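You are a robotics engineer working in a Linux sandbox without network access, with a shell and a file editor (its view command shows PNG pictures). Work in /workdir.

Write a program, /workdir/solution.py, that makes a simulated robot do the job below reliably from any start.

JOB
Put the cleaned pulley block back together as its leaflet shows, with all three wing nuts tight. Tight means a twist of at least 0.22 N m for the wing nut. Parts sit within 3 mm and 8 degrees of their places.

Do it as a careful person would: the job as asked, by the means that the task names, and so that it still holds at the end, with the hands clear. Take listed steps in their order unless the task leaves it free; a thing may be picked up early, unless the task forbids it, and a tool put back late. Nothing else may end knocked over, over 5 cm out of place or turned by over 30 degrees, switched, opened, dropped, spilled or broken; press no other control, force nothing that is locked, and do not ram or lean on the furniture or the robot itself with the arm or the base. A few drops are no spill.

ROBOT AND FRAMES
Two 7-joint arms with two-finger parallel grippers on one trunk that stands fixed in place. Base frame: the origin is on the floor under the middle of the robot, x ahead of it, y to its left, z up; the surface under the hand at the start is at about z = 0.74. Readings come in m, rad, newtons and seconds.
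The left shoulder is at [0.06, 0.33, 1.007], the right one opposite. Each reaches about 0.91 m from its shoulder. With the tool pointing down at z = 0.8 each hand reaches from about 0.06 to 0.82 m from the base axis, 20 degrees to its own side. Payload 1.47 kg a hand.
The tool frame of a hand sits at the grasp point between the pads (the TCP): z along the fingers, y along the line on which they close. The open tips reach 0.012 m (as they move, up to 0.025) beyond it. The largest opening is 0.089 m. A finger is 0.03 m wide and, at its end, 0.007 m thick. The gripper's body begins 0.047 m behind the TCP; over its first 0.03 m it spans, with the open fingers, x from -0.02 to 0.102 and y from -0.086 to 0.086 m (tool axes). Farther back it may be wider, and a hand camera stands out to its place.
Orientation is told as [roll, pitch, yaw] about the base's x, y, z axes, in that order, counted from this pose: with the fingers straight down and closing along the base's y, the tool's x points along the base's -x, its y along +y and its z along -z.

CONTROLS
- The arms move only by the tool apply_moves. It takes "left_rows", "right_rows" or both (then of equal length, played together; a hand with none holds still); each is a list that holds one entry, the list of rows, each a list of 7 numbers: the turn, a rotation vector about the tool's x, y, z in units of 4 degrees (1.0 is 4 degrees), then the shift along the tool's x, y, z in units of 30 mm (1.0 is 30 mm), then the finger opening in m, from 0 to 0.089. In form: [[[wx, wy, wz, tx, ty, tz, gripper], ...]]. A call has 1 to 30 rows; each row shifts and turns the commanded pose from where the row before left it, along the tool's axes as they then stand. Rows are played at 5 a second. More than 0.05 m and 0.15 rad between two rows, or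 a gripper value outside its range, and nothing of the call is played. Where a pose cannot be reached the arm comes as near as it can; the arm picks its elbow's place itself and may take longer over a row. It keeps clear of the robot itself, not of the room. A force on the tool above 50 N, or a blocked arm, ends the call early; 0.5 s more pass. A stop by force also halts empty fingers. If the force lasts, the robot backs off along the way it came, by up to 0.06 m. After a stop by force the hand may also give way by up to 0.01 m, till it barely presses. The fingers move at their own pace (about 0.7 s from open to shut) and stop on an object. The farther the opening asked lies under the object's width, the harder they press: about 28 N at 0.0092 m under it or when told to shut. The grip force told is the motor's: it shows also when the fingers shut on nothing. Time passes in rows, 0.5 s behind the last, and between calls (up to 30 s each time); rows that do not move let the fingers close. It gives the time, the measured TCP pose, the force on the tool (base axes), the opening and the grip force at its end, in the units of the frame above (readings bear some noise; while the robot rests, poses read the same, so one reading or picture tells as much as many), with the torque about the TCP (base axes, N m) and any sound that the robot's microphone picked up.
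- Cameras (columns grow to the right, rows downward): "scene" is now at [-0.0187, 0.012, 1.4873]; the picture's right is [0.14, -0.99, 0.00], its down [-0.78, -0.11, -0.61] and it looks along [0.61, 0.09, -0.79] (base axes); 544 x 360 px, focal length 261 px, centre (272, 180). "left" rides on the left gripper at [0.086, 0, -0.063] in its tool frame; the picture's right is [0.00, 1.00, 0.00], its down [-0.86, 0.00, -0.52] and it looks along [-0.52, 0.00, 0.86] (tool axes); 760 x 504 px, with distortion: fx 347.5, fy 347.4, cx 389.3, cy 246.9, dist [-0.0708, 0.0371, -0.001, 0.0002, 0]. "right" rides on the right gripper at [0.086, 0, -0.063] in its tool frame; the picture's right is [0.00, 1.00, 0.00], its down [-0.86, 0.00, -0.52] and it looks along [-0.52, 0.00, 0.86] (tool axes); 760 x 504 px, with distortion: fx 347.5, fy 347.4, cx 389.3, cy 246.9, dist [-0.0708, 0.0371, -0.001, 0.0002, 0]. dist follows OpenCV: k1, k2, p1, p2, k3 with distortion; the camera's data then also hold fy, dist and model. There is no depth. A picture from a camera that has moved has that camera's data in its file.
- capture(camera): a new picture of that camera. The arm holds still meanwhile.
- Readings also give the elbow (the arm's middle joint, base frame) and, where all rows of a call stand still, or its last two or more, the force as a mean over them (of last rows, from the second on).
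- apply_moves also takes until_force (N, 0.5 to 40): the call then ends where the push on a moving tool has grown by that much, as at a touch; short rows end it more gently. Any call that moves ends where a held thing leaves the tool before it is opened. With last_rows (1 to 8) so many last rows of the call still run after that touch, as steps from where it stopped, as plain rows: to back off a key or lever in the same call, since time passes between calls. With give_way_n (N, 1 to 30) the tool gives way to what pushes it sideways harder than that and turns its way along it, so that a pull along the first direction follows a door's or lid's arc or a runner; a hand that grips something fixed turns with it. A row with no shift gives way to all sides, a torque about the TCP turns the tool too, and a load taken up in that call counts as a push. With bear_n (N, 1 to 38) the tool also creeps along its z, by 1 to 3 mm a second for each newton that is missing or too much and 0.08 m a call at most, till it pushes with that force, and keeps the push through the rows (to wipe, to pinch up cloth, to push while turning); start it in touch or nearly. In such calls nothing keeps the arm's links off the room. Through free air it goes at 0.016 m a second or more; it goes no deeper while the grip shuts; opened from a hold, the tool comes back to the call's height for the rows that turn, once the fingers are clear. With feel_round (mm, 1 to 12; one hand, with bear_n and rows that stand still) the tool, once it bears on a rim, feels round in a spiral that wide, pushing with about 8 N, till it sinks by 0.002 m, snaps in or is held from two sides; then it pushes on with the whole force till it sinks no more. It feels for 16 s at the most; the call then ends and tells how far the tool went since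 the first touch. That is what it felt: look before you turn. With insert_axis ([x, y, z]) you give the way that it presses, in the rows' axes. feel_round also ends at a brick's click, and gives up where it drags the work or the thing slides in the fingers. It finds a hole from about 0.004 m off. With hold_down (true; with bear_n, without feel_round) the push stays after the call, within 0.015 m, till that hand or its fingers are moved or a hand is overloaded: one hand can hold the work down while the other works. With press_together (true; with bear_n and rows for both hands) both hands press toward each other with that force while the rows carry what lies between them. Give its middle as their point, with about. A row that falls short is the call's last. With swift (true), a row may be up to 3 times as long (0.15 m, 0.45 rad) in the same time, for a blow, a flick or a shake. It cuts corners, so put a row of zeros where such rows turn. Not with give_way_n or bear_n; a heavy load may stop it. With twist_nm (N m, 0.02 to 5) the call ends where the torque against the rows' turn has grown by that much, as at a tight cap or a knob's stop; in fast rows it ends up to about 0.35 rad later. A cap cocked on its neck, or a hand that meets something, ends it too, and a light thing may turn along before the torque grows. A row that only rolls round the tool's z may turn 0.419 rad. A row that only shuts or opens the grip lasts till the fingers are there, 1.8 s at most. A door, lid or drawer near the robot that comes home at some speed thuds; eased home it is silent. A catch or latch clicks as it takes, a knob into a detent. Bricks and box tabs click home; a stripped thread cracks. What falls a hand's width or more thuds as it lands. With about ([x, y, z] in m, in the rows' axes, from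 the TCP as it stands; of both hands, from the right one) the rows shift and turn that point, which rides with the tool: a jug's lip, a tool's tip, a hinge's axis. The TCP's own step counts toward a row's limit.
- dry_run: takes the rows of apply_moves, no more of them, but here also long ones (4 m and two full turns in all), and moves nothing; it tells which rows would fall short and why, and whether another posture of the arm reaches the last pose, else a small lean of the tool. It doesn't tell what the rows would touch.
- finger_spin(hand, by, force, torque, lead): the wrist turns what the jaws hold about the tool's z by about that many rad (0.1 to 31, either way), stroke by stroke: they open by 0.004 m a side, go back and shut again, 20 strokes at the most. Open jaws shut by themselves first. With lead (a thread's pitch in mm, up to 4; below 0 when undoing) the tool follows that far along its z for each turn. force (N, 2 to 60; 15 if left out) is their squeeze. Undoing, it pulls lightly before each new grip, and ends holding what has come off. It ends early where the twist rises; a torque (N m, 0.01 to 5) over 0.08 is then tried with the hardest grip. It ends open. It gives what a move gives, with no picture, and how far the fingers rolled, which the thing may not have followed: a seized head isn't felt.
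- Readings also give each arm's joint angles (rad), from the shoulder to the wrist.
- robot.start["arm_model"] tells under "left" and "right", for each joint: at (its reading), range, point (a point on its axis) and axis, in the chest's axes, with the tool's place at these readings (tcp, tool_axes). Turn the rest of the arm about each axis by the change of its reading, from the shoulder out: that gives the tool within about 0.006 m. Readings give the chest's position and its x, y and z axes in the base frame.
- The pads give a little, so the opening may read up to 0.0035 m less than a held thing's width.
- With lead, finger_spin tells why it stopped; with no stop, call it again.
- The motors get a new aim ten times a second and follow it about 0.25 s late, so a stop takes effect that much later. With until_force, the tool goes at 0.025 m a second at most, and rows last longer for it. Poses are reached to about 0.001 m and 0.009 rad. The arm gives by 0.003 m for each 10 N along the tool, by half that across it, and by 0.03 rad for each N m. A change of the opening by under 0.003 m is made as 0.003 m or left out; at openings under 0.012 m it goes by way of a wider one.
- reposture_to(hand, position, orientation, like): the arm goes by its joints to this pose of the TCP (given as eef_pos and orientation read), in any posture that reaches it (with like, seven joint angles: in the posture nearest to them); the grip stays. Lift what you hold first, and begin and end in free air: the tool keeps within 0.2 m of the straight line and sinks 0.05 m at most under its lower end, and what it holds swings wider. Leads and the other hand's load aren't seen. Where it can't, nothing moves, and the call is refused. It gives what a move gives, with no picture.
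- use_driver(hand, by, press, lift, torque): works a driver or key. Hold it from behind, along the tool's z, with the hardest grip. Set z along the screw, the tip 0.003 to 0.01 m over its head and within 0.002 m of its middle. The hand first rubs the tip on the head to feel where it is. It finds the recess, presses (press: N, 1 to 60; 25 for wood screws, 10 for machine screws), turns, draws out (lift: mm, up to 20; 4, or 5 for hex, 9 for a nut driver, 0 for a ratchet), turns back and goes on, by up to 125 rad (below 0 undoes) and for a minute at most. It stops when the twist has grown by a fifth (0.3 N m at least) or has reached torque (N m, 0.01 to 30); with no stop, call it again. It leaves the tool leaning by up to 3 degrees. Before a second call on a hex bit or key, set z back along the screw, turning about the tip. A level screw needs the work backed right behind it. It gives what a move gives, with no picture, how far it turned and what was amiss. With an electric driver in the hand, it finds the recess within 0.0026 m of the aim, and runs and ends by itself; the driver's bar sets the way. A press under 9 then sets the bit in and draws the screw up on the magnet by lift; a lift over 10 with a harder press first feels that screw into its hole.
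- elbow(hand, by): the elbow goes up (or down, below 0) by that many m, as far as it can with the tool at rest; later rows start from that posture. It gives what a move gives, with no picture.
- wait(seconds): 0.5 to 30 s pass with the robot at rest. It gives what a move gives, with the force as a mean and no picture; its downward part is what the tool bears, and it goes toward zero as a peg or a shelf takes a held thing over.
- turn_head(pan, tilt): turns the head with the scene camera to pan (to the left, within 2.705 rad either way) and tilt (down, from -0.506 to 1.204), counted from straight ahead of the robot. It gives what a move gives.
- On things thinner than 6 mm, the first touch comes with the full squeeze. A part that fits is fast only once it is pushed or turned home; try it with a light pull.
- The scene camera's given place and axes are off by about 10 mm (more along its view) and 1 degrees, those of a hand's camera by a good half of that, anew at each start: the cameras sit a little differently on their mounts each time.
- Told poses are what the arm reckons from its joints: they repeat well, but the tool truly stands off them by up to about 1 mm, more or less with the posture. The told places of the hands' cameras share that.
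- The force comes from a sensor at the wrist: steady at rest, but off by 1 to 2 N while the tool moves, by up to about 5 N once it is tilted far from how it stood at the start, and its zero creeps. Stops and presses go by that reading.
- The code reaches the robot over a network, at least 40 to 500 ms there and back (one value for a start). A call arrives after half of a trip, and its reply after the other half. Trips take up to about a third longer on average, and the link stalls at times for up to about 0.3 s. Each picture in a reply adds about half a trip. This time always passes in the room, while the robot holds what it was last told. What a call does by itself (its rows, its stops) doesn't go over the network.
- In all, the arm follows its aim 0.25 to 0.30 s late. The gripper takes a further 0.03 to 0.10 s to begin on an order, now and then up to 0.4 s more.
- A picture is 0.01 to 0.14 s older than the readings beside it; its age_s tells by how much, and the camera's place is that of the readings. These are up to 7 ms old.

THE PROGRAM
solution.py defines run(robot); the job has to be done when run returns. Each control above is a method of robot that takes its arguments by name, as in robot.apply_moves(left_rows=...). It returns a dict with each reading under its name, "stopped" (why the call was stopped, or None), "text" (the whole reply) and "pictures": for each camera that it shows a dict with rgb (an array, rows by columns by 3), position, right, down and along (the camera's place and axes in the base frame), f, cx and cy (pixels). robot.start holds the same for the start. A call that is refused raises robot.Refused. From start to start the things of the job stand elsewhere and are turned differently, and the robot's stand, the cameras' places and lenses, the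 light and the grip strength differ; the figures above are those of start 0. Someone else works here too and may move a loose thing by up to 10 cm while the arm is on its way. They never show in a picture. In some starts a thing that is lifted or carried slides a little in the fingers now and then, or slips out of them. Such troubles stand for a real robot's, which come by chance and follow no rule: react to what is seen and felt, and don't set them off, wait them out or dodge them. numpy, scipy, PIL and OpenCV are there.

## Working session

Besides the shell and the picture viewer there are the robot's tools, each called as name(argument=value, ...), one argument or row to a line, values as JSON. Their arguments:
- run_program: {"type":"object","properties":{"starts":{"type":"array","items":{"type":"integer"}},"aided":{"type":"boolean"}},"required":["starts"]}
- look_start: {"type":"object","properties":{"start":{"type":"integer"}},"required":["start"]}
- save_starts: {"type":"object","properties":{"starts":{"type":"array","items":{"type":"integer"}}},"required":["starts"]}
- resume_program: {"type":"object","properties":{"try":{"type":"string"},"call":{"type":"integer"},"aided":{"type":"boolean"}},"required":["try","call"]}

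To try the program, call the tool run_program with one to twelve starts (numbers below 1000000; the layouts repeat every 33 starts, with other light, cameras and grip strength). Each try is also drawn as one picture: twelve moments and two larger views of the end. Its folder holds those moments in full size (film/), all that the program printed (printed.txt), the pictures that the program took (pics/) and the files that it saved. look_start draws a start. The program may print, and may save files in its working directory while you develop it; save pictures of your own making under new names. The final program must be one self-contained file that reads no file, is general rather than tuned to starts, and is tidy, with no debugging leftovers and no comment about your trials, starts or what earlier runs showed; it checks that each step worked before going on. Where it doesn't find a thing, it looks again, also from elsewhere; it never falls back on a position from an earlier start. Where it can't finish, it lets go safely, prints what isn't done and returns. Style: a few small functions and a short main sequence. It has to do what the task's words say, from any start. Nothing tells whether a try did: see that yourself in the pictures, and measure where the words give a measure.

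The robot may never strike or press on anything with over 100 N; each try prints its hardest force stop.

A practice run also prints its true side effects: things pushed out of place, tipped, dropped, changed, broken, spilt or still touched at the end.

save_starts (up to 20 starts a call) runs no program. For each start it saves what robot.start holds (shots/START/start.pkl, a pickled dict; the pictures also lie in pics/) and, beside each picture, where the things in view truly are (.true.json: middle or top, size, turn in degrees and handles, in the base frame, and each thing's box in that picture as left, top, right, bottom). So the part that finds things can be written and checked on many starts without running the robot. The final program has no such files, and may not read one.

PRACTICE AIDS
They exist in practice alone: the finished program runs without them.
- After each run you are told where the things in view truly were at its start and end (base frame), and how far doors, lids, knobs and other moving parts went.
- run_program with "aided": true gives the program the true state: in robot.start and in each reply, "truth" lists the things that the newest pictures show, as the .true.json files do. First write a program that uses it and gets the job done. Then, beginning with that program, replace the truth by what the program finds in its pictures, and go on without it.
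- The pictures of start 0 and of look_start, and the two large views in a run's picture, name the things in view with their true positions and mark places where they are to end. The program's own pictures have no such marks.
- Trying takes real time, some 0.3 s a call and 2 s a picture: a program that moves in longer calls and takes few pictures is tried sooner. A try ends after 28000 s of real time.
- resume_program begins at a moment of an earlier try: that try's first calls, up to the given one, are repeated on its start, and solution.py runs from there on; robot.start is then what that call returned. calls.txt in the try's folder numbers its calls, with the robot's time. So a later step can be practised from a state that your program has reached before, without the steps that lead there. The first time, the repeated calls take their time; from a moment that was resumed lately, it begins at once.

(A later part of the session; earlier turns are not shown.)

View /workdir/v/a.png

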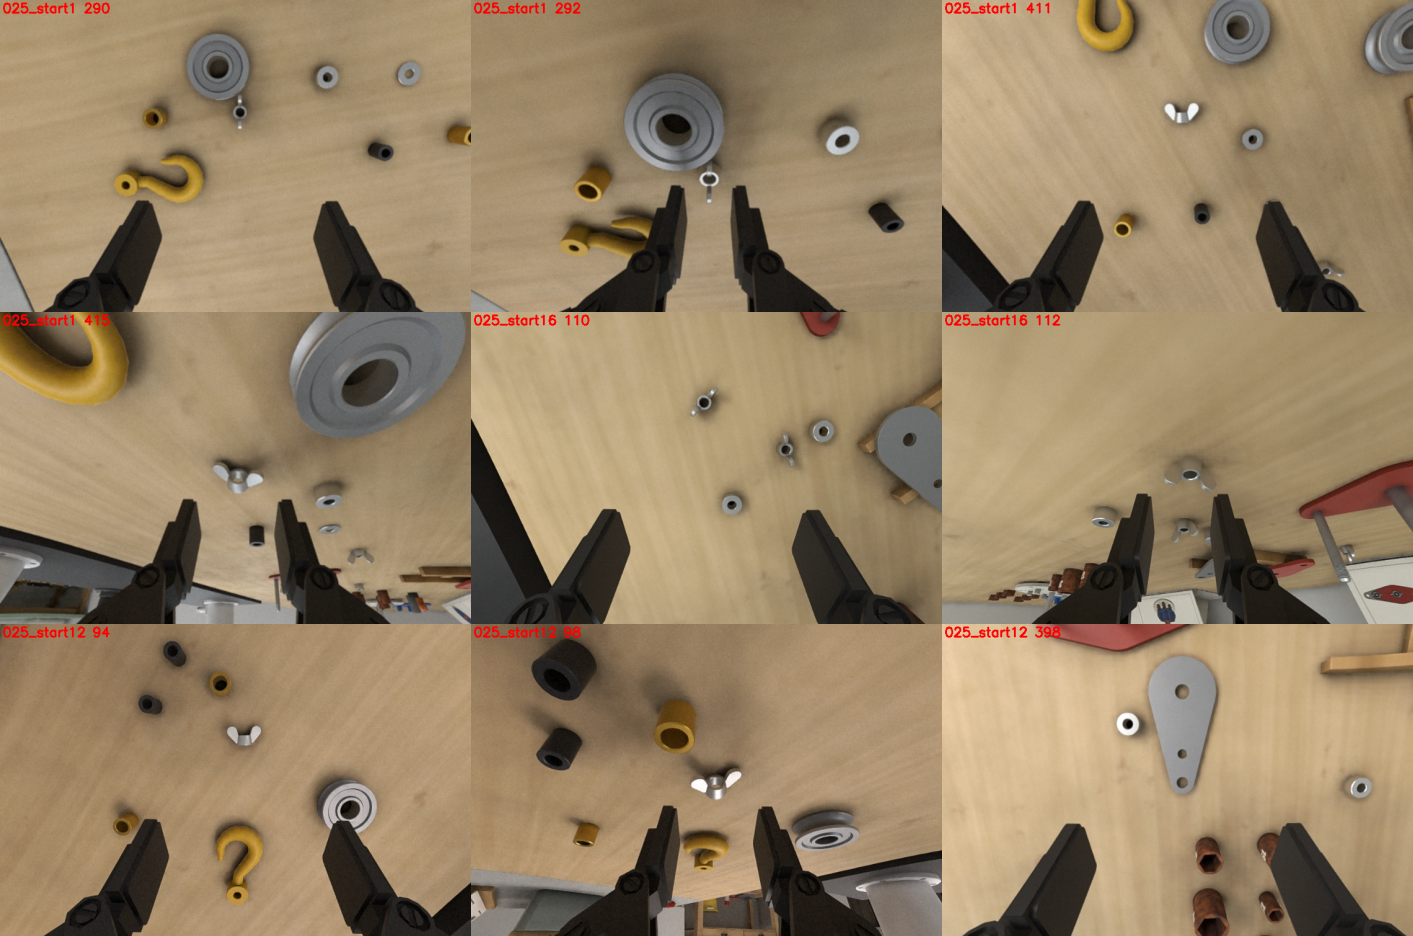

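```bash
cd /workdir && for s in 1 2 10 12 16; do grep -A7 -h -e "hover wing nut True" -e "hover washer" runs/025_start$s/log.txt | grep -e hover -e touch -e gripped | cut -c1-80 | tr '\n' ' ' | sed 's/\[[0-9]*\] hover/\n&/g' | sed 's/  */ /g'| grep -v -e "washer False [a-z]* [1-9]" | head -9; done; echo; ./rng 025_start12 114 122;  ./rng 025_start16 303 307; ./rng 025_start12 101 113 NONE
```

```text
[212] hover wing nut True left -20.0 0.0 0.54 [2.4 2.4 0. 0. ] [213] touch [ 0.16 -1.75 -0.07 0. 0.12] [215] gripped 0.0336 [ 0.06 -0.85 1.93 -0.05 0. ] 
[238] hover washer False left 0.0 196.79175834849812 1.0 [0. 0. 0. 0.] [240] gripped 0.0213 [-1.32 -0.2 -1.16 -0.14 -0.23] 
[253] hover washer False left 0.0 195.0 0.99 [0. 0. 0. 0.] [254] touch [ 0.4 0.8 -1.15 -0.05 0. ] [256] gripped 0.0 [ 0.4 0.6 1.05 -0.05 0.11] 
[262] hover washer False left 0.0 195.0 0.99 [0. 0. 0. 0.] [264] gripped 0.0216 [ 0.08 0.1 -0.15 0.07 -0.11] 
[415] hover wing nut True left -20.0 0.0 0.32 [-1.2 -3.6 0. -3.11] [416] touch [-0.25 -0.35 -0.31 0.2 0.18] [418] gripped 0.0171 [1.55 1.05 5.99 0.2 0.29] 
[425] hover wing nut True left -20.0 0.0 0.36 [ 2.4 -3.6 0. -3.11] [426] touch [-0.01 -0.02 -0.04 -0.13 0. ] [428] gripped 0.0171 [ 1.89 1.28 5.66 -0.07 -0.11] 
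[434] hover wing nut True left -20.0 0.0 0.39 [ 3.6 -1.2 0. -3.11] [435] touch [-0.56 0.29 -0.09 -0.24 0. ] [437] gripped 0.0168 [ 0.04 0.79 5.11 -0.18 -0.28] 
[443] hover wing nut True left 0.0 195.0 0.63 [0.6 0. 0. 3.11] [445] gripped 0.0325 [ 0.23 -0.74 -0.22 0.03 0. ] 

[229] hover washer False left 0.0 206.34854381449895 1.0 [0. 0. 0. 0.] [231] gripped 0.022 [ 1.2 0.19 -0.47 -0.04 0.29] 
[244] hover washer False left 0.0 195.0 0.99 [-0.6 0. 0. 0. ] [245] touch [-0.01 0.76 -0.74 0.01 0. ] [247] gripped 0.0 [0.59 0.56 1.76 0.01 0.11] 
[253] hover washer False left 0.0 195.0 0.99 [-0.6 0. 0. 0. ] [254] touch [ 0.19 -0.31 -0.19 0.01 0.11] [256] gripped 0.0 [ 0.59 -0.11 1.81 0.01 0. ] 
[262] hover washer False left 0.0 195.0 0.99 [-0.6 0.6 0. 0. ] [263] touch [-0.24 -0.16 -0.51 0.01 0. ] [265] gripped 0.0 [ 0.36 -0.26 1.59 0.01 0.11] 
[271] hover washer False left 0.0 195.0 0.99 [-0.6 0.6 0. 0. ] [273] gripped 0.0 [ 1.09 0.66 1.69 -0.1 -0.17] 
[279] hover washer False left 0.0 195.0 0.99 [0. 0. 0. 0.] [280] touch [ 0.62 0.17 -0.67 0.01 0.11] [282] gripped 0.0 [ 0.12 -0.13 1.53 -0.1 0.11] 
[288] hover washer False left 0.0 195.0 0.99 [-0.6 0. 0. 0. ] [289] touch [-0.01 -0.28 -0.3 0.3 0.23] [291] gripped 0.0 [ 0.29 -0.18 1.7 -0.22 -0.4 ] 
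[297] hover washer False left 0.0 195.0 0.99 [0. 0. 0. 0.] [298] touch [-0.29 0.09 -0.43 0.13 -0.06] [300] gripped 0.0 [-0.09 -0.11 1.57 0.01 0.06] 

[94] hover wing nut True right 0.0 0.0 0.57 [ 1.2 -3.6 0. -3.11] [96] gripped 0.0332 [0.66 0.44 0.08 0.06 0. ] 

[98] hover wing nut True left -20.0 0.0 0.39 [-2.4 3.6 0. 3.11] [100] gripped 0.0163 [ 1.01 -3.77 3.37 -0.36 0.4 ] 
[107] hover wing nut True left 0.0 270.0 0.57 [-0.6 0. 0. 3.11] [109] gripped 0.0179 [-0.21 0.21 -0.63 0.14 0. ] 
[117] hover wing nut True left -20.0 0.0 0.43 [-1.2 3.6 0. -3.11] [119] gripped 0.016 [ 1.69 -2.51 3.91 0.02 0.18] 
[125] hover wing nut True left -20.0 0.0 0.36 [-0.6 1.8 0. 3.11] [126] touch [ 0.25 0.2 -0.81 0.09 0. ] [128] gripped 0.0326 [-0.15 0.2 0.59 0.21 0.29] 
[314] hover washer False left 0.0 -6.586109792098826 0.99 [-0.6 0. 0. 0. ] [316] gripped 0.0218 [-0.35 -0.37 -0.24 0. -0.17] 
[330] hover washer False left 0.0 195.0 1.0 [ 0. -0.6 0. 0. ] [332] gripped 0.0 [ 1.43 -0.14 0.4 0.01 0.34] 
[339] hover washer False left 0.0 195.0 1.0 [ 0. -0.6 0. 0. ] [341] gripped 0.0218 [ 0.14 -1.54 -0.79 -0.1 0. ] 

[268] hover washer False left 0.0 -7.968421690888167 0.99 [-0.6 0. 0. 0. ] [270] gripped 0.0216 [-0.63 -0.75 0.12 -0.29 0. ] 
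[284] hover washer False left 0.0 180.0 1.0 [ 0. -0.6 0. 0. ] [285] touch [ 0.38 -0.44 -0.54 -0.09 -0.11] [287] gripped 0.0 [ 0.28 0.56 1.06 -0.09 -0.11] 
[293] hover washer False left 0.0 180.0 1.0 [-0.6 0. 0. 0. ] [294] touch [ 0.17 -0.61 -0.77 0.09 0. ] [296] gripped 0.0 [-0.13 0.59 1.53 0.09 0. ] 
[302] hover washer False left 0.0 180.0 1.0 [0. 0. 0. 0.] [304] gripped 0.0219 [ 0.75 0.1 -0.08 -0.09 0.11] 

[114]  l 22  [0.4856, 0.2954, 0.8612] [0.1, 20.1, 82.7] F [0.5, 0.1, -0.7] w 0.0883 0.0 q [0.08, 0.07, -0.14, 2.3, 0.46, 0.9, -2.08] t 255.2 
[116]  l 13  [0.4775, 0.2271, 0.7973] [0.3, -19.8, 83.8] F [0.0, 0.1, -0.7] w 0.0445 0.0 q [0.34, 0.23, 0.04, 2.29, -0.5, 0.78, -0.92] t 259.3 
[117] hover wing nut True left -20.0 0.0 0.43 [-1.2   3.6   0.   -3.11]
[118]  l 14 {'until_force': 6} [0.4775, 0.2276, 0.7665] [0.0, -20.0, 83.9] F [-1.1, 0.6, 4.0] w 0.0448 0.8 q [0.34, 0.31, 0.02, 2.3, -0.55, 0.7, -0.87] t 262.9 
[119]  l 2  [0.4795, 0.2248, 0.7712] [-0.3, -19.8, 83.9] F [-0.3, -1.4, 5.1] w 0.016 28.2 q [0.34, 0.3, 0.03, 2.29, -0.54, 0.71, -0.87] t 264.1 STOP1  passed its limit at 50 
[119] gripped 0.016 [ 1.69 -2.51  3.91  0.02  0.18]
[119] TROUBLE the jaws have not closed on the wing nut
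[120]  l 2  [0.4781, 0.2265, 0.7683] [0.2, -19.6, 83.7] F [0.3, -0.7, 0.1] w 0.024 0.8 q [0.34, 0.3, 0.03, 2.29, -0.54, 0.71, -0.88] t 266.1 
[121]  l 5  [0.479, 0.2257, 0.858] [0.3, -19.6, 83.7] F [0.3, 0.0, -0.5] w 0.024 0.0 q [0.32, 0.1, 0.06, 2.26, -0.42, 0.93, -1.01] t 267.8 
[122]  l 17  [0.4867, 0.2928, 0.86] [-0.1, 19.7, 84.0] F [0.2, 0.4, -0.6] w 0.0877 0.0 q [0.05, 0.06, -0.11, 2.31, 0.46, 0.88, -2.05] t 272.0 

[303]  l 14 {'until_force': 6} [0.539, 0.283, 0.7647] [0.0, 0.0, 180.0] F [-1.2, -0.5, 3.9] w 0.034 0.5 q [-0.43, 0.44, 0.52, 2.19, -0.38, 0.6, 0.37] t 631.9 
[304]  l 2  [0.5394, 0.2836, 0.7655] [0.0, 0.1, 179.9] F [-1.2, -0.4, 6.5] w 0.0219 27.8 q [-0.44, 0.44, 0.52, 2.19, -0.38, 0.6, 0.37] t 633.3 
[304] gripped 0.0219 [ 0.75  0.1  -0.08 -0.09  0.11]
[304] RECOVERED washer 61.59999999999991
[305]  l 14  [0.4692, 0.2139, 0.7847] [0.0, -0.2, 173.6] F [0.3, -0.1, 0.3] w 0.0219 28.3 q [-0.4, 0.24, 0.65, 2.4, -0.27, 0.56, 0.36] t 636.8 
[306]  l 9 {'until_force': 4} [0.4702, 0.2136, 0.767] [-0.2, 0.2, 173.2] F [-0.1, -0.2, 3.5] w 0.0 23.0 q [-0.36, 0.3, 0.61, 2.4, -0.35, 0.52, 0.42] t 639.1 STOP9  passed its limit at 75 
[306] put down washer True [470.43 213.93 741.5   -6.7 ]
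[307]  l 2  [0.4708, 0.2132, 0.7674] [-0.2, 0.2, 173.1] F [-0.1, -0.9, 4.5] w 0.0077 0.0 q [-0.36, 0.3, 0.61, 2.4, -0.35, 0.52, 0.42] t 640.3 

[101]  l 2  [0.519, 0.2871, 0.7679] [-0.4, -19.9, 127.8] F [1.4, 0.0, 6.7] w 0.025 0.5 q [0.25, 0.47, -0.07, 2.02, -0.25, 0.93, -0.55] t 223.9 
[102]  l 6  [0.5169, 0.2876, 0.8567] [0.1, -20.1, 127.6] F [0.1, 0.5, -0.6] w 0.025 0.2 q [0.25, 0.3, -0.06, 1.97, -0.23, 1.15, -0.6] t 225.8 
[103]  l 3  [0.5168, 0.2874, 0.8575] [0.1, -20.1, 127.6] F [0.3, 0.1, -1.0] w 0.025 0.1 q [0.25, 0.3, -0.06, 1.97, -0.23, 1.15, -0.6] t 227.0 
[104]  l 17  [0.4757, 0.3374, 0.8596] [0.3, 19.8, 127.4] F [0.4, 0.1, -0.8] w 0.0877 0.1 q [0.07, -0.1, -0.18, 2.54, 0.53, 0.58, -1.46] t 231.3 
[105] locate wing nut True 0.74 0.84 0.67 [520.97 282.72 740.    83.75] True
[105] locate wing nut False 0.74 0.3 0.17 [517.7  281.16 740.    79.87] True
[106]  l 16  [0.5192, 0.2825, 0.7937] [0.1, -0.2, 173.9] F [0.0, 0.0, -0.7] w 0.0451 0.0 q [0.11, 0.26, -0.01, 2.27, 0.0, 0.61, -0.01] t 235.8 
[107] hover wing nut True left 0.0 270.0 0.57 [-0.6   0.    0.    3.11]
[108]  l 14 {'until_force': 6} [0.5193, 0.2823, 0.7626] [0.0, -0.1, 173.9] F [-0.7, -0.1, 1.3] w 0.0454 0.1 q [0.11, 0.34, -0.01, 2.28, 0.0, 0.53, -0.01] t 239.4 
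[109]  l 2  [0.5197, 0.283, 0.7644] [0.0, 0.0, 173.9] F [-0.2, 1.0, 4.3] w 0.0179 27.8 q [0.11, 0.33, -0.01, 2.28, 0.0, 0.53, -0.01] t 241.2 
[109] gripped 0.0179 [-0.21  0.21 -0.63  0.14  0.  ]
[110]  l 13  [0.4781, 0.2329, 0.7835] [0.0, 0.1, 173.0] F [0.0, 0.2, -0.8] w 0.0179 28.1 q [0.19, 0.2, 0.04, 2.4, -0.01, 0.54, 0.12] t 244.6 
[111]  l 9 {'until_force': 4} [0.4779, 0.2335, 0.7644] [0.0, 0.1, 173.0] F [0.4, 0.3, -0.8] w 0.0179 28.0 q [0.19, 0.25, 0.03, 2.4, -0.02, 0.48, 0.12] t 246.9 STOP8  changed by as much as w
[111] put down wing nut True [479.19 233.41 740.    82.83]
[112]  l 2  [0.4779, 0.2335, 0.7644] [0.0, 0.1, 173.0] F [0.1, 0.2, -0.7] w 0.0253 0.1 q [0.19, 0.25, 0.03, 2.4, -0.02, 0.48, 0.12] t 248.2 
[113]  l 6  [0.4781, 0.2337, 0.8603] [0.0, 0.1, 173.0] F [0.3, 0.0, -0.7] w 0.0253 0.2 q [0.19, 0.02, 0.04, 2.35, -0.0, 0.77, 0.11] t 250.0 
```

```bash
cd /workdir && ls && wc -l src/*.py lib.py solution.py && cat src/a_parts.py src/b_vision.py
```

```text
__pycache__
cal0.py
cam.py
dev.py
drops.pkl
exp1.py
lg
lib.py
m0.npy
meas.py
meas2.py
ov.py
pics
rect.py
rng
runs
sheet.py
shots
shw.py
solution.py
src
src_015
src_023
start0
t1.py
t10.py
t11.py
t12.py
t13.py
t14.py
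t15.py
t16.py
t17.py
t18.py
t19.py
t2.py
t3.py
t4.py
t5.py
t6.py
t7.py
t8.py
t9.py
tab.py
tab2.py
tdet.out
tdet.py
v
  154 src/a_parts.py
  203 src/b_vision.py
  193 src/c_arm.py
  153 src/d_bench.py
  512 src/e_job.py
   90 lib.py
   25 solution.py
 1330 total
"""Puts the pulley block together as its leaflet shows and tightens the three wing nuts.

Lengths are in metres, except the sizes in the parts list, which are in millimetres.
A pose of a part is (x, y, height of its underside, yaw).
"""
from copy import copy
from dataclasses import dataclass
from itertools import combinations, product

import cv2
import numpy as np
from numpy.lib.stride_tricks import sliding_window_view
from scipy.ndimage import distance_transform_edt, map_coordinates
from scipy.optimize import least_squares
from scipy.spatial.transform import Rotation

MM = 0.001
TABLE = 0.74
PIN_PITCH = 55 * MM
PIN_HEIGHT = 60 * MM


class Trouble(Exception):
    """A step has not worked."""


def heading(yaw):
    return np.array([np.cos(yaw), np.sin(yaw), 0.0])


def turn_z(yaw):
    return np.column_stack([heading(yaw), heading(yaw + np.pi / 2), [0, 0, 1]])


def wrap(angle, period=2 * np.pi):
    return (angle + period / 2) % period - period / 2


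def placed(points, pose):
    return points @ turn_z(pose[3]).T + pose[:3]


def raised(pose, by):
    return pose + by * np.eye(len(pose))[2]


def apart(a, b):
    return np.hypot(a[0] - b[0], a[1] - b[1])


# ---------------------------------------------------------------- the parts

def outline(discs):
    """Evenly spaced points on the convex hull of discs (x, y, radius), and their normals."""
    discs = np.array(discs, float) * MM
    angles = np.linspace(0, 2 * np.pi, 721)
    normals = np.column_stack([np.cos(angles), np.sin(angles)])
    outer = discs[np.argmax(normals @ discs[:, :2].T + discs[:, 2], axis=1)]
    points = outer[:, :2] + normals * outer[:, 2:]
    run = np.r_[0, np.cumsum(np.linalg.norm(np.diff(points, axis=0), axis=1))]
    at = np.linspace(0, run[-1], int(np.clip(run[-1] / (1.5 * MM), 28, 110)), endpoint=False)
    return [np.column_stack([np.interp(at, run, c) for c in a.T]) for a in (points, normals)]


class Kind:
    """A kind of part: how it looks from above and where the fingers take it.

    solids: (discs, lowest height that shows its colour, top); holes: (x, radius, top).
    symmetry: the turn after which it looks the same, 0 if it is round.
    lies_at: height of its underside over the table; tips: of the fingertips over its underside.
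    corner: how far toward the low corner of a leaning fingertip it is held.
    upright: if this is the shape of a part that has fallen over, the part as it stands.
    """

    def __init__(self, name, colour, solids, holes=(), symmetry=0.0, width=0, tips=1.5, grip_at=0,
                 lies_at=0, corner=7, upright=None):
        self.name, self.colour, self.symmetry = name, colour, symmetry
        self.upright, self.fallen, self.corner = upright or self, bool(upright), corner * MM
        self.width, self.tips, self.grip_at = width * MM, tips * MM, grip_at * MM
        self.lies_at = TABLE + lies_at * MM
        self.outlines = [outline(discs) for discs, _, _ in solids]
        self.top, self.sure = solids[0][2] * MM, 0.6 if symmetry else 0.8
        self.radius = max(np.linalg.norm(xy, axis=1).max() for xy, _ in self.outlines)
        self.area = sum(cv2.contourArea(xy.astype(np.float32)) for xy, _ in self.outlines)
        edges = []
        for (xy, normals), (_, low, top) in zip(self.outlines, solids):
            outside = [(xy @ n.T - (p * n).sum(1)).max(1) > 0.2 * MM
                       for p, n in self.outlines if p is not xy]
            edge = np.c_[xy, normals, np.tile([low * MM, top * MM], (len(xy), 1))]
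            edges.append(edge[np.all(outside + [np.ones(len(xy))], axis=0)])
        for x, radius, top in holes:
            xy, normals = outline([(x, 0, radius)])
            edges.append(np.c_[xy, -normals, np.full(xy.shape, top * MM)])
        self.edges = np.vstack(edges)

    def rim(self, eye):
        """The points of the outline that show from eye (in the part's axes), and their normals."""
        xy, normals, heights = np.hsplit(self.edges, 3)
        facing = ((eye[:2] - xy) * normals).sum(1) > 0
        return np.c_[xy, np.where(facing, *heights.T)], np.pad(normals, ((0, 0), (0, 1)))


RHOMBUS = [(-55, 0, 13.75), (0, 0, 29.75), (55, 0, 13.75)]
HOOK_BOW = [(11, 0, 5.3), (20.6, 0, 5.4), (42.3, -15.7, 7.3), (51, -17.7, 7.7), (61.5, -15.7, 7.8),
            (68.1, -9.3, 8), (70.5, 0, 8), (68.6, 9, 7), (63.1, 16.5, 5.8), (54.8, 19.7, 4.8),
            (46.5, 19.7, 4.2), (41, 19.8, 2.5)]

CHEEK = Kind("cheek plate", "red", [(RHOMBUS, 0.5, 5)], symmetry=np.pi, width=12, tips=22)
PINS = Kind("pins", "grey", [([(x, 0, 3.1)], 60, 60) for x in (0, -55, 55)], symmetry=np.pi)
COLLAR = Kind("collar", "grey", [([(0, 0, 9.7)], 12, 12)], [(0, 4.6, 12)], width=20)
SPACER = Kind("spacer", "black", [([(0, 0, 7.9)], 0, 18)], width=16)
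BUSH = Kind("bush", "yellow", [([(0, 0, 9.4)], 0, 18)], width=19)
SHEAVE = Kind("sheave", "grey", [([(0, 0, 27.6)], 2, 17)], [(0, 10, 17)], width=56)
HOOK = Kind("hook", "yellow", [([(0, 0, 12)], 0, 16)] + [
    (pair, 8, 8) for pair in zip(HOOK_BOW, HOOK_BOW[1:])], [(0, 4.5, 16)], symmetry=2 * np.pi,
    width=24)
MIDDLE = Kind("middle plate", "grey", [([(0, 0, 29.9), (82, 0, 10.8)], 4, 4)],
              [(0, 6.4, 4), (55, 4.5, 4), (82, 5.4, 4)], symmetry=2 * np.pi, width=60, tips=-2.5,
              grip_at=9, lies_at=14)
COVER = Kind("cover plate", "red", [(RHOMBUS, 0.5, 5)], [(-55, 4.5, 5), (0, 6.4, 5), (55, 4.5, 5)],
             symmetry=np.pi, width=60, tips=-2.5, lies_at=14)
WASHER = Kind("washer", "grey", [([(0, 0, 10.9)], 2, 2)], [(0, 4.6, 2)], width=22, tips=-3,
              lies_at=15)
NUT = Kind("wing nut", "grey", [([(0, 0, 6.3)], 9, 9)] + [
    ([(9 * s, 0, 1.7), (15 * s, 0, 1.7)], 16.5, 16.5) for s in (-1, 1)], [(0, 4, 9)],
    symmetry=np.pi, width=15)


def fallen_tube(kind, length, width):
    corners = [(x * (length / 2 - 1), y * (width / 2 - 1), 1) for x in (-1, 1) for y in (-1, 1)]
    return Kind(kind.name, kind.colour, [(corners, 0.35 * width, 0.65 * width)], symmetry=np.pi,
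                width=width, tips=0.5, corner=0, upright=kind)


FALLEN_NUT = Kind(NUT.name, NUT.colour, [([(6, -4.5, 2), (6, 4.5, 2), (11, -4, 3), (11, 4, 3)], 7, 7)] + [
    ([(0, 11.8 * s, 4.8), (7, 7.5 * s, 1.2)], 6, 6) for s in (-1, 1)], symmetry=2 * np.pi, width=33,
    tips=0, upright=NUT)
FALLEN_NUT.sure = 0.52
FALLEN = {COLLAR: fallen_tube(COLLAR, 12, 20), SPACER: fallen_tube(SPACER, 18, 16),
          BUSH: fallen_tube(BUSH, 18, 19), NUT: FALLEN_NUT}
KINDS = [CHEEK, COLLAR, SPACER, BUSH, SHEAVE, HOOK, MIDDLE, COVER, WASHER, NUT]


def middle_of(kind, pose):
    """The middle of what shows of a part."""
    return placed(np.r_[kind.edges[:, :2].mean(0), kind.edges[:, 4:].mean()], pose)


@dataclass(eq=False)
class Thing:
    kind: Kind
    pose: np.ndarray
    score: float = 0.0


# ---------------------------------------------------------------- seeing

def colour_layers(rgb):
    """How red, yellow, grey and black each pixel is: 0 on bare wood, about 1 or more on a part."""
    image = cv2.GaussianBlur(rgb.astype(np.float32), (0, 0), 0.7) + 1
    small = cv2.resize(image, None, fx=1 / 8, fy=1 / 8, interpolation=cv2.INTER_AREA)
    hue, light = np.log(small[..., [0, 2]] / small[..., [1]]), small.mean(2)
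    warm = (np.abs(hue - [0.14, -0.27]) < [0.16, 0.2]).all(2) & (light > 0.6 * np.median(light))
    warm |= warm.sum() < 50
    wood = np.linalg.norm(hue - np.median(hue[warm], axis=0), axis=2) < 0.08
    wood = (wood & (light > 0.55 * np.median(light[warm])))[..., None].astype(np.float32)
    local = cv2.GaussianBlur(small * wood, (0, 0), 5) + 1e-3 * np.median(small[warm], axis=0)
    local /= cv2.GaussianBlur(wood, (0, 0), 5)[..., None] + 1e-3
    r, g, b = np.moveaxis(image / cv2.resize(local, image.shape[1::-1]), 2, 0)
    return {"red": (r - g) / 0.35, "yellow": (g - b) / 0.3, "grey": (b - r) / 0.22,
            "black": (0.7 - r) / 0.35}


class View:
    """A hand camera's picture; mount corrects the camera's told place and axes."""

    def __init__(self, picture, mount):
        self.layers = colour_layers(picture["rgb"])
        axes = np.column_stack([picture[k] for k in ("right", "down", "along")])
        self.told_axes = Rotation.from_matrix(axes).as_matrix()
        self.told_eye = np.array(picture["position"])
        self.focal = np.array([picture["f"], picture.get("fy", picture["f"])])
        self.middle = np.array([picture["cx"], picture["cy"]])
        self.distortion = picture.get("dist", np.zeros(5))
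        self.layers["clear"] = np.pad(np.ones(np.array(picture["rgb"].shape[:2]) - 6, np.float32), 3)
        self.remount(mount)

    def remount(self, mount):
        self.eye = self.told_eye + self.told_axes @ mount[:3]
        self.axes = self.told_axes @ Rotation.from_rotvec(mount[3:]).as_matrix()

    def project(self, points):
        local = (points - self.eye) @ self.axes
        x, y = (np.clip(local[..., i] / np.maximum(local[..., 2], MM), -2, 2) for i in (0, 1))
        k1, k2, p1, p2, k3 = self.distortion
        r = x * x + y * y
        bulge = 1 + r * (k1 + r * (k2 + r * k3))
        return np.stack([x * bulge + 2 * p1 * x * y + p2 * (r + 2 * x * x),
                         y * bulge + 2 * p2 * x * y + p1 * (r + 2 * y * y)],
                        -1) * self.focal + self.middle

    def slide(self, points, z):
        """Where the lines of sight through points meet the height z."""
        return self.eye + (points - self.eye) * (z - self.eye[2]) / (points[..., 2:] - self.eye[2])

    def hide(self, points):
        """Marks what lies behind a convex body as not seen."""
        hull = cv2.convexHull(self.project(points).astype(np.int32))
        cv2.fillConvexPoly(self.layers["clear"], hull, 0)

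    def without(self, things, points=np.zeros((0, 3))):
        """The same view with these things and points masked."""
        view, spots = copy(self), np.ones_like(self.layers["clear"])
        column, row = self.project(points).astype(int).clip(0, np.array(spots.shape[::-1]) - 1).T
        spots[row, column] = 0
        view.layers = {**self.layers, "clear": self.layers["clear"] * cv2.erode(spots, np.ones((5, 5)))}
        for thing in things:
            for xy, normals in thing.kind.outlines:
                ring = np.pad(xy + 2 * MM * normals, ((0, 0), (0, 1)))
                view.hide(placed(np.vstack([ring, ring + [0, 0, thing.kind.top]]), thing.pose))
        return view

    def sample(self, points, *names):
        """The named layers where a grid of points shows."""
        pixels = self.project(points).astype(np.float32)
        return [cv2.remap(self.layers[name], pixels, None, cv2.INTER_LINEAR) for name in names]


def level_grid(xs, ys, z):
    return np.stack(np.meshgrid(xs, ys, z), -1)[:, :, 0]


def match(view, kind, pose, reach, turn=np.pi):
    """The pose within reach and turn at which the picture's edges run most like the part's."""
    cell = np.clip(kind.radius / 40, 0.6 * MM, 2 * MM) if kind is not PINS else 0.5 * MM
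    cell = max(cell, reach / 100)
    steps, half, top = int(reach / cell), int((kind.radius + 0.03) / cell), pose[2] + kind.top
    span = np.arange(-half - steps, half + steps + 1) * cell
    layer, clear = view.sample(level_grid(pose[0] + span, pose[1] + span, top), kind.colour, "clear")
    slope = np.stack(np.gradient(cv2.GaussianBlur(layer, (0, 0), 0.8))[::-1])
    slope *= (cv2.erode(clear, np.ones((3, 3))) > 0.99) / np.hypot(np.hypot(*slope), 0.07)
    windows = sliding_window_view(slope, (2 * steps + 1,) * 2, axis=(1, 2))
    step = 1.5 * cell / kind.radius
    count = int(min(turn, kind.symmetry / 2) / step + 0.5)
    fits = []
    for yaw in pose[3] + step * np.arange(-count, count + 1):
        points, normals = kind.rim(turn_z(-yaw) @ (view.eye - pose[:3]))
        points = view.slide(placed(points, np.r_[pose[:3], yaw]), top)[:, :2] - pose[:2]
        column, row = (np.round(points / cell).astype(int) + half).clip(0, 2 * half).T
        inward = (-turn_z(yaw) @ normals.T)[:2].astype(np.float32) / len(points)
        _, score, _, at = cv2.minMaxLoc(np.tensordot(inward, windows[:, row, column]))
        fits.append(Thing(kind, np.r_[pose[:2] + (np.array(at) - steps) * cell, pose[2], yaw], score))
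    return max(fits, key=lambda thing: thing.score)


def find_edges(view, kind, pose, reach):
    """Looks within reach pixels for the part's outline.

    Returns the share of its visible length that was found, and a function that gives the
    distances in pixels between these edges and the outline at any pose.
    """
    points, normals = kind.rim(turn_z(-pose[3]) @ (view.eye - pose[:3]))
    pixels = view.project(placed(points, pose))
    along = view.project(placed(points + np.cross([0, 0, 1e-4], normals), pose)) - pixels
    out = along[:, ::-1] * [-1, 1] / np.linalg.norm(along, axis=1, keepdims=True)
    steps = np.arange(-reach - 1, reach + 1.01, 0.125)
    lines = (pixels[:, None] + steps[:, None] * out[:, None]).T[::-1]
    profile = map_coordinates(view.layers[kind.colour], lines, order=1, mode="nearest").T
    visible = map_coordinates(view.layers["clear"], lines, order=0).min(0) > 0
    fall = profile[:, :-16] - profile[:, 16:]
    at = fall.argmax(1)
    found = visible & (fall.max(1) > 0.12) & (at > 0) & (at < fall.shape[1] - 1)
    edges = pixels + steps[at + 8, None] * out

    def misses(other):
        return ((view.project(placed(points[found], other)) - edges[found]) * out[found]).sum(1)

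    return found.sum() / max(visible.sum(), 0.3 * len(points)), misses


def refine(view, kind, pose, free=2, reaches=(5, 2.5)):
    """Fits the outline to the edges in a view, by its yaw and its first free coordinates.

    The score is the share of the outline that agrees.
    """
    ways = np.diag([1, 1, 1, 1 / kind.radius])[[*range(free)] + [3] * bool(kind.symmetry)] * MM
    for reach in reaches:
        share, misses = find_edges(view, kind, pose, reach)
        if share < 0.15:
            return Thing(kind, pose, 0.0)
        fit = least_squares(lambda x: misses(pose + x @ ways), np.zeros(len(ways)), loss="cauchy",
                            f_scale=reach / 5)
        pose = pose + fit.x @ ways
    return Thing(kind, pose, share * np.mean(np.abs(fit.fun) < 1))


def solve_mount(views, poses):
    """The camera's mounting error and the cheek plate's pose that fit all these views of it.

    poses holds where each view, as mounted so far, shows the plate.
    """
    found = [find_edges(view, CHEEK, pose, 2.5)[1] for view, pose in zip(views, poses)]

    def plate(x):
        return np.insert(poses[0][[0, 1, 3]] + x[6:9] * MM, 2, TABLE)

    def misses(x):
        for view in views:
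            view.remount(x[:6] * MM)
        return np.concatenate([f(plate(x)) for f in found]) + x[9]

    fit = least_squares(misses, least_squares(misses, np.zeros(10)).x, loss="cauchy", f_scale=0.4)
    if np.median(np.abs(fit.fun)) > 0.6:
        raise Trouble("the views of the cheek plate disagree")
    return fit.x[:6] * MM, plate(fit.x)


def patch(view, colour, point, radius):
    span = np.linspace(-radius, radius, 9)
    return view.sample(level_grid(point[0] + span, point[1] + span, point[2]), colour)[0]


def plausible(view, thing):
    """Tells apart the things that have much the same outline."""
    top = thing.pose[:3] + [0, 0, thing.kind.top]
    if thing.kind.upright is SPACER:
        return patch(view, "grey", top, 5 * MM).mean() > 0.15
    if thing.kind in (CHEEK, COVER):
        pinned = match(view, PINS, np.r_[view.slide(top, TABLE + CHEEK.top)[:2], TABLE, thing.pose[3]],
                       6 * MM, 0.1).score > 0.5
        return pinned == (thing.kind is CHEEK)
    if thing.kind in (COLLAR, WASHER):
        return (patch(view, "black", top, 2 * MM).max() > 0.9) == (thing.kind is COLLAR)
    return True


def along_gleam(view, kind, pose):
    """The pose of a fallen tube, turned so that its axis runs along the gleam on it."""
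    span = np.linspace(-4 * MM, 4 * MM, 17)
    shade = view.sample(placed(level_grid(span, span, kind.top), pose), "black")[0]
    return pose + [0, 0, 0, np.pi / 2 * (shade.mean(0).std() > shade.mean(1).std())]


def locate(view, kind, near, reach=0.015):
    """The part that a view shows near a place, on its rack, on the table or fallen over, or None."""
    fits = []
    for shape, z in {(kind, kind.lies_at), (kind, TABLE), (FALLEN.get(kind, kind), TABLE)}:
        guess = view.slide(raised(near[:3], shape.top), z + shape.top)
        rough = match(view, shape, np.r_[guess[:2], z, 0], reach)
        if shape.fallen and kind is not NUT:
            rough.pose = along_gleam(view, shape, rough.pose)
        rough = match(view, shape, rough.pose, 3 * MM, 0.2)
        fine = refine(view, shape, rough.pose)
        LOG("locate", kind.name, shape.fallen, z, round(rough.score, 2), round(fine.score, 2), mm(fine.pose), plausible(view, fine))
        if rough.score > shape.sure and (fine.score > 0.55 or shape.symmetry) and plausible(view, fine):
            fits.append(Thing(shape, fine.pose, rough.score + fine.score + 0.05 * (z == kind.lies_at)))
    return max(fits, key=lambda thing: thing.score, default=None)
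```

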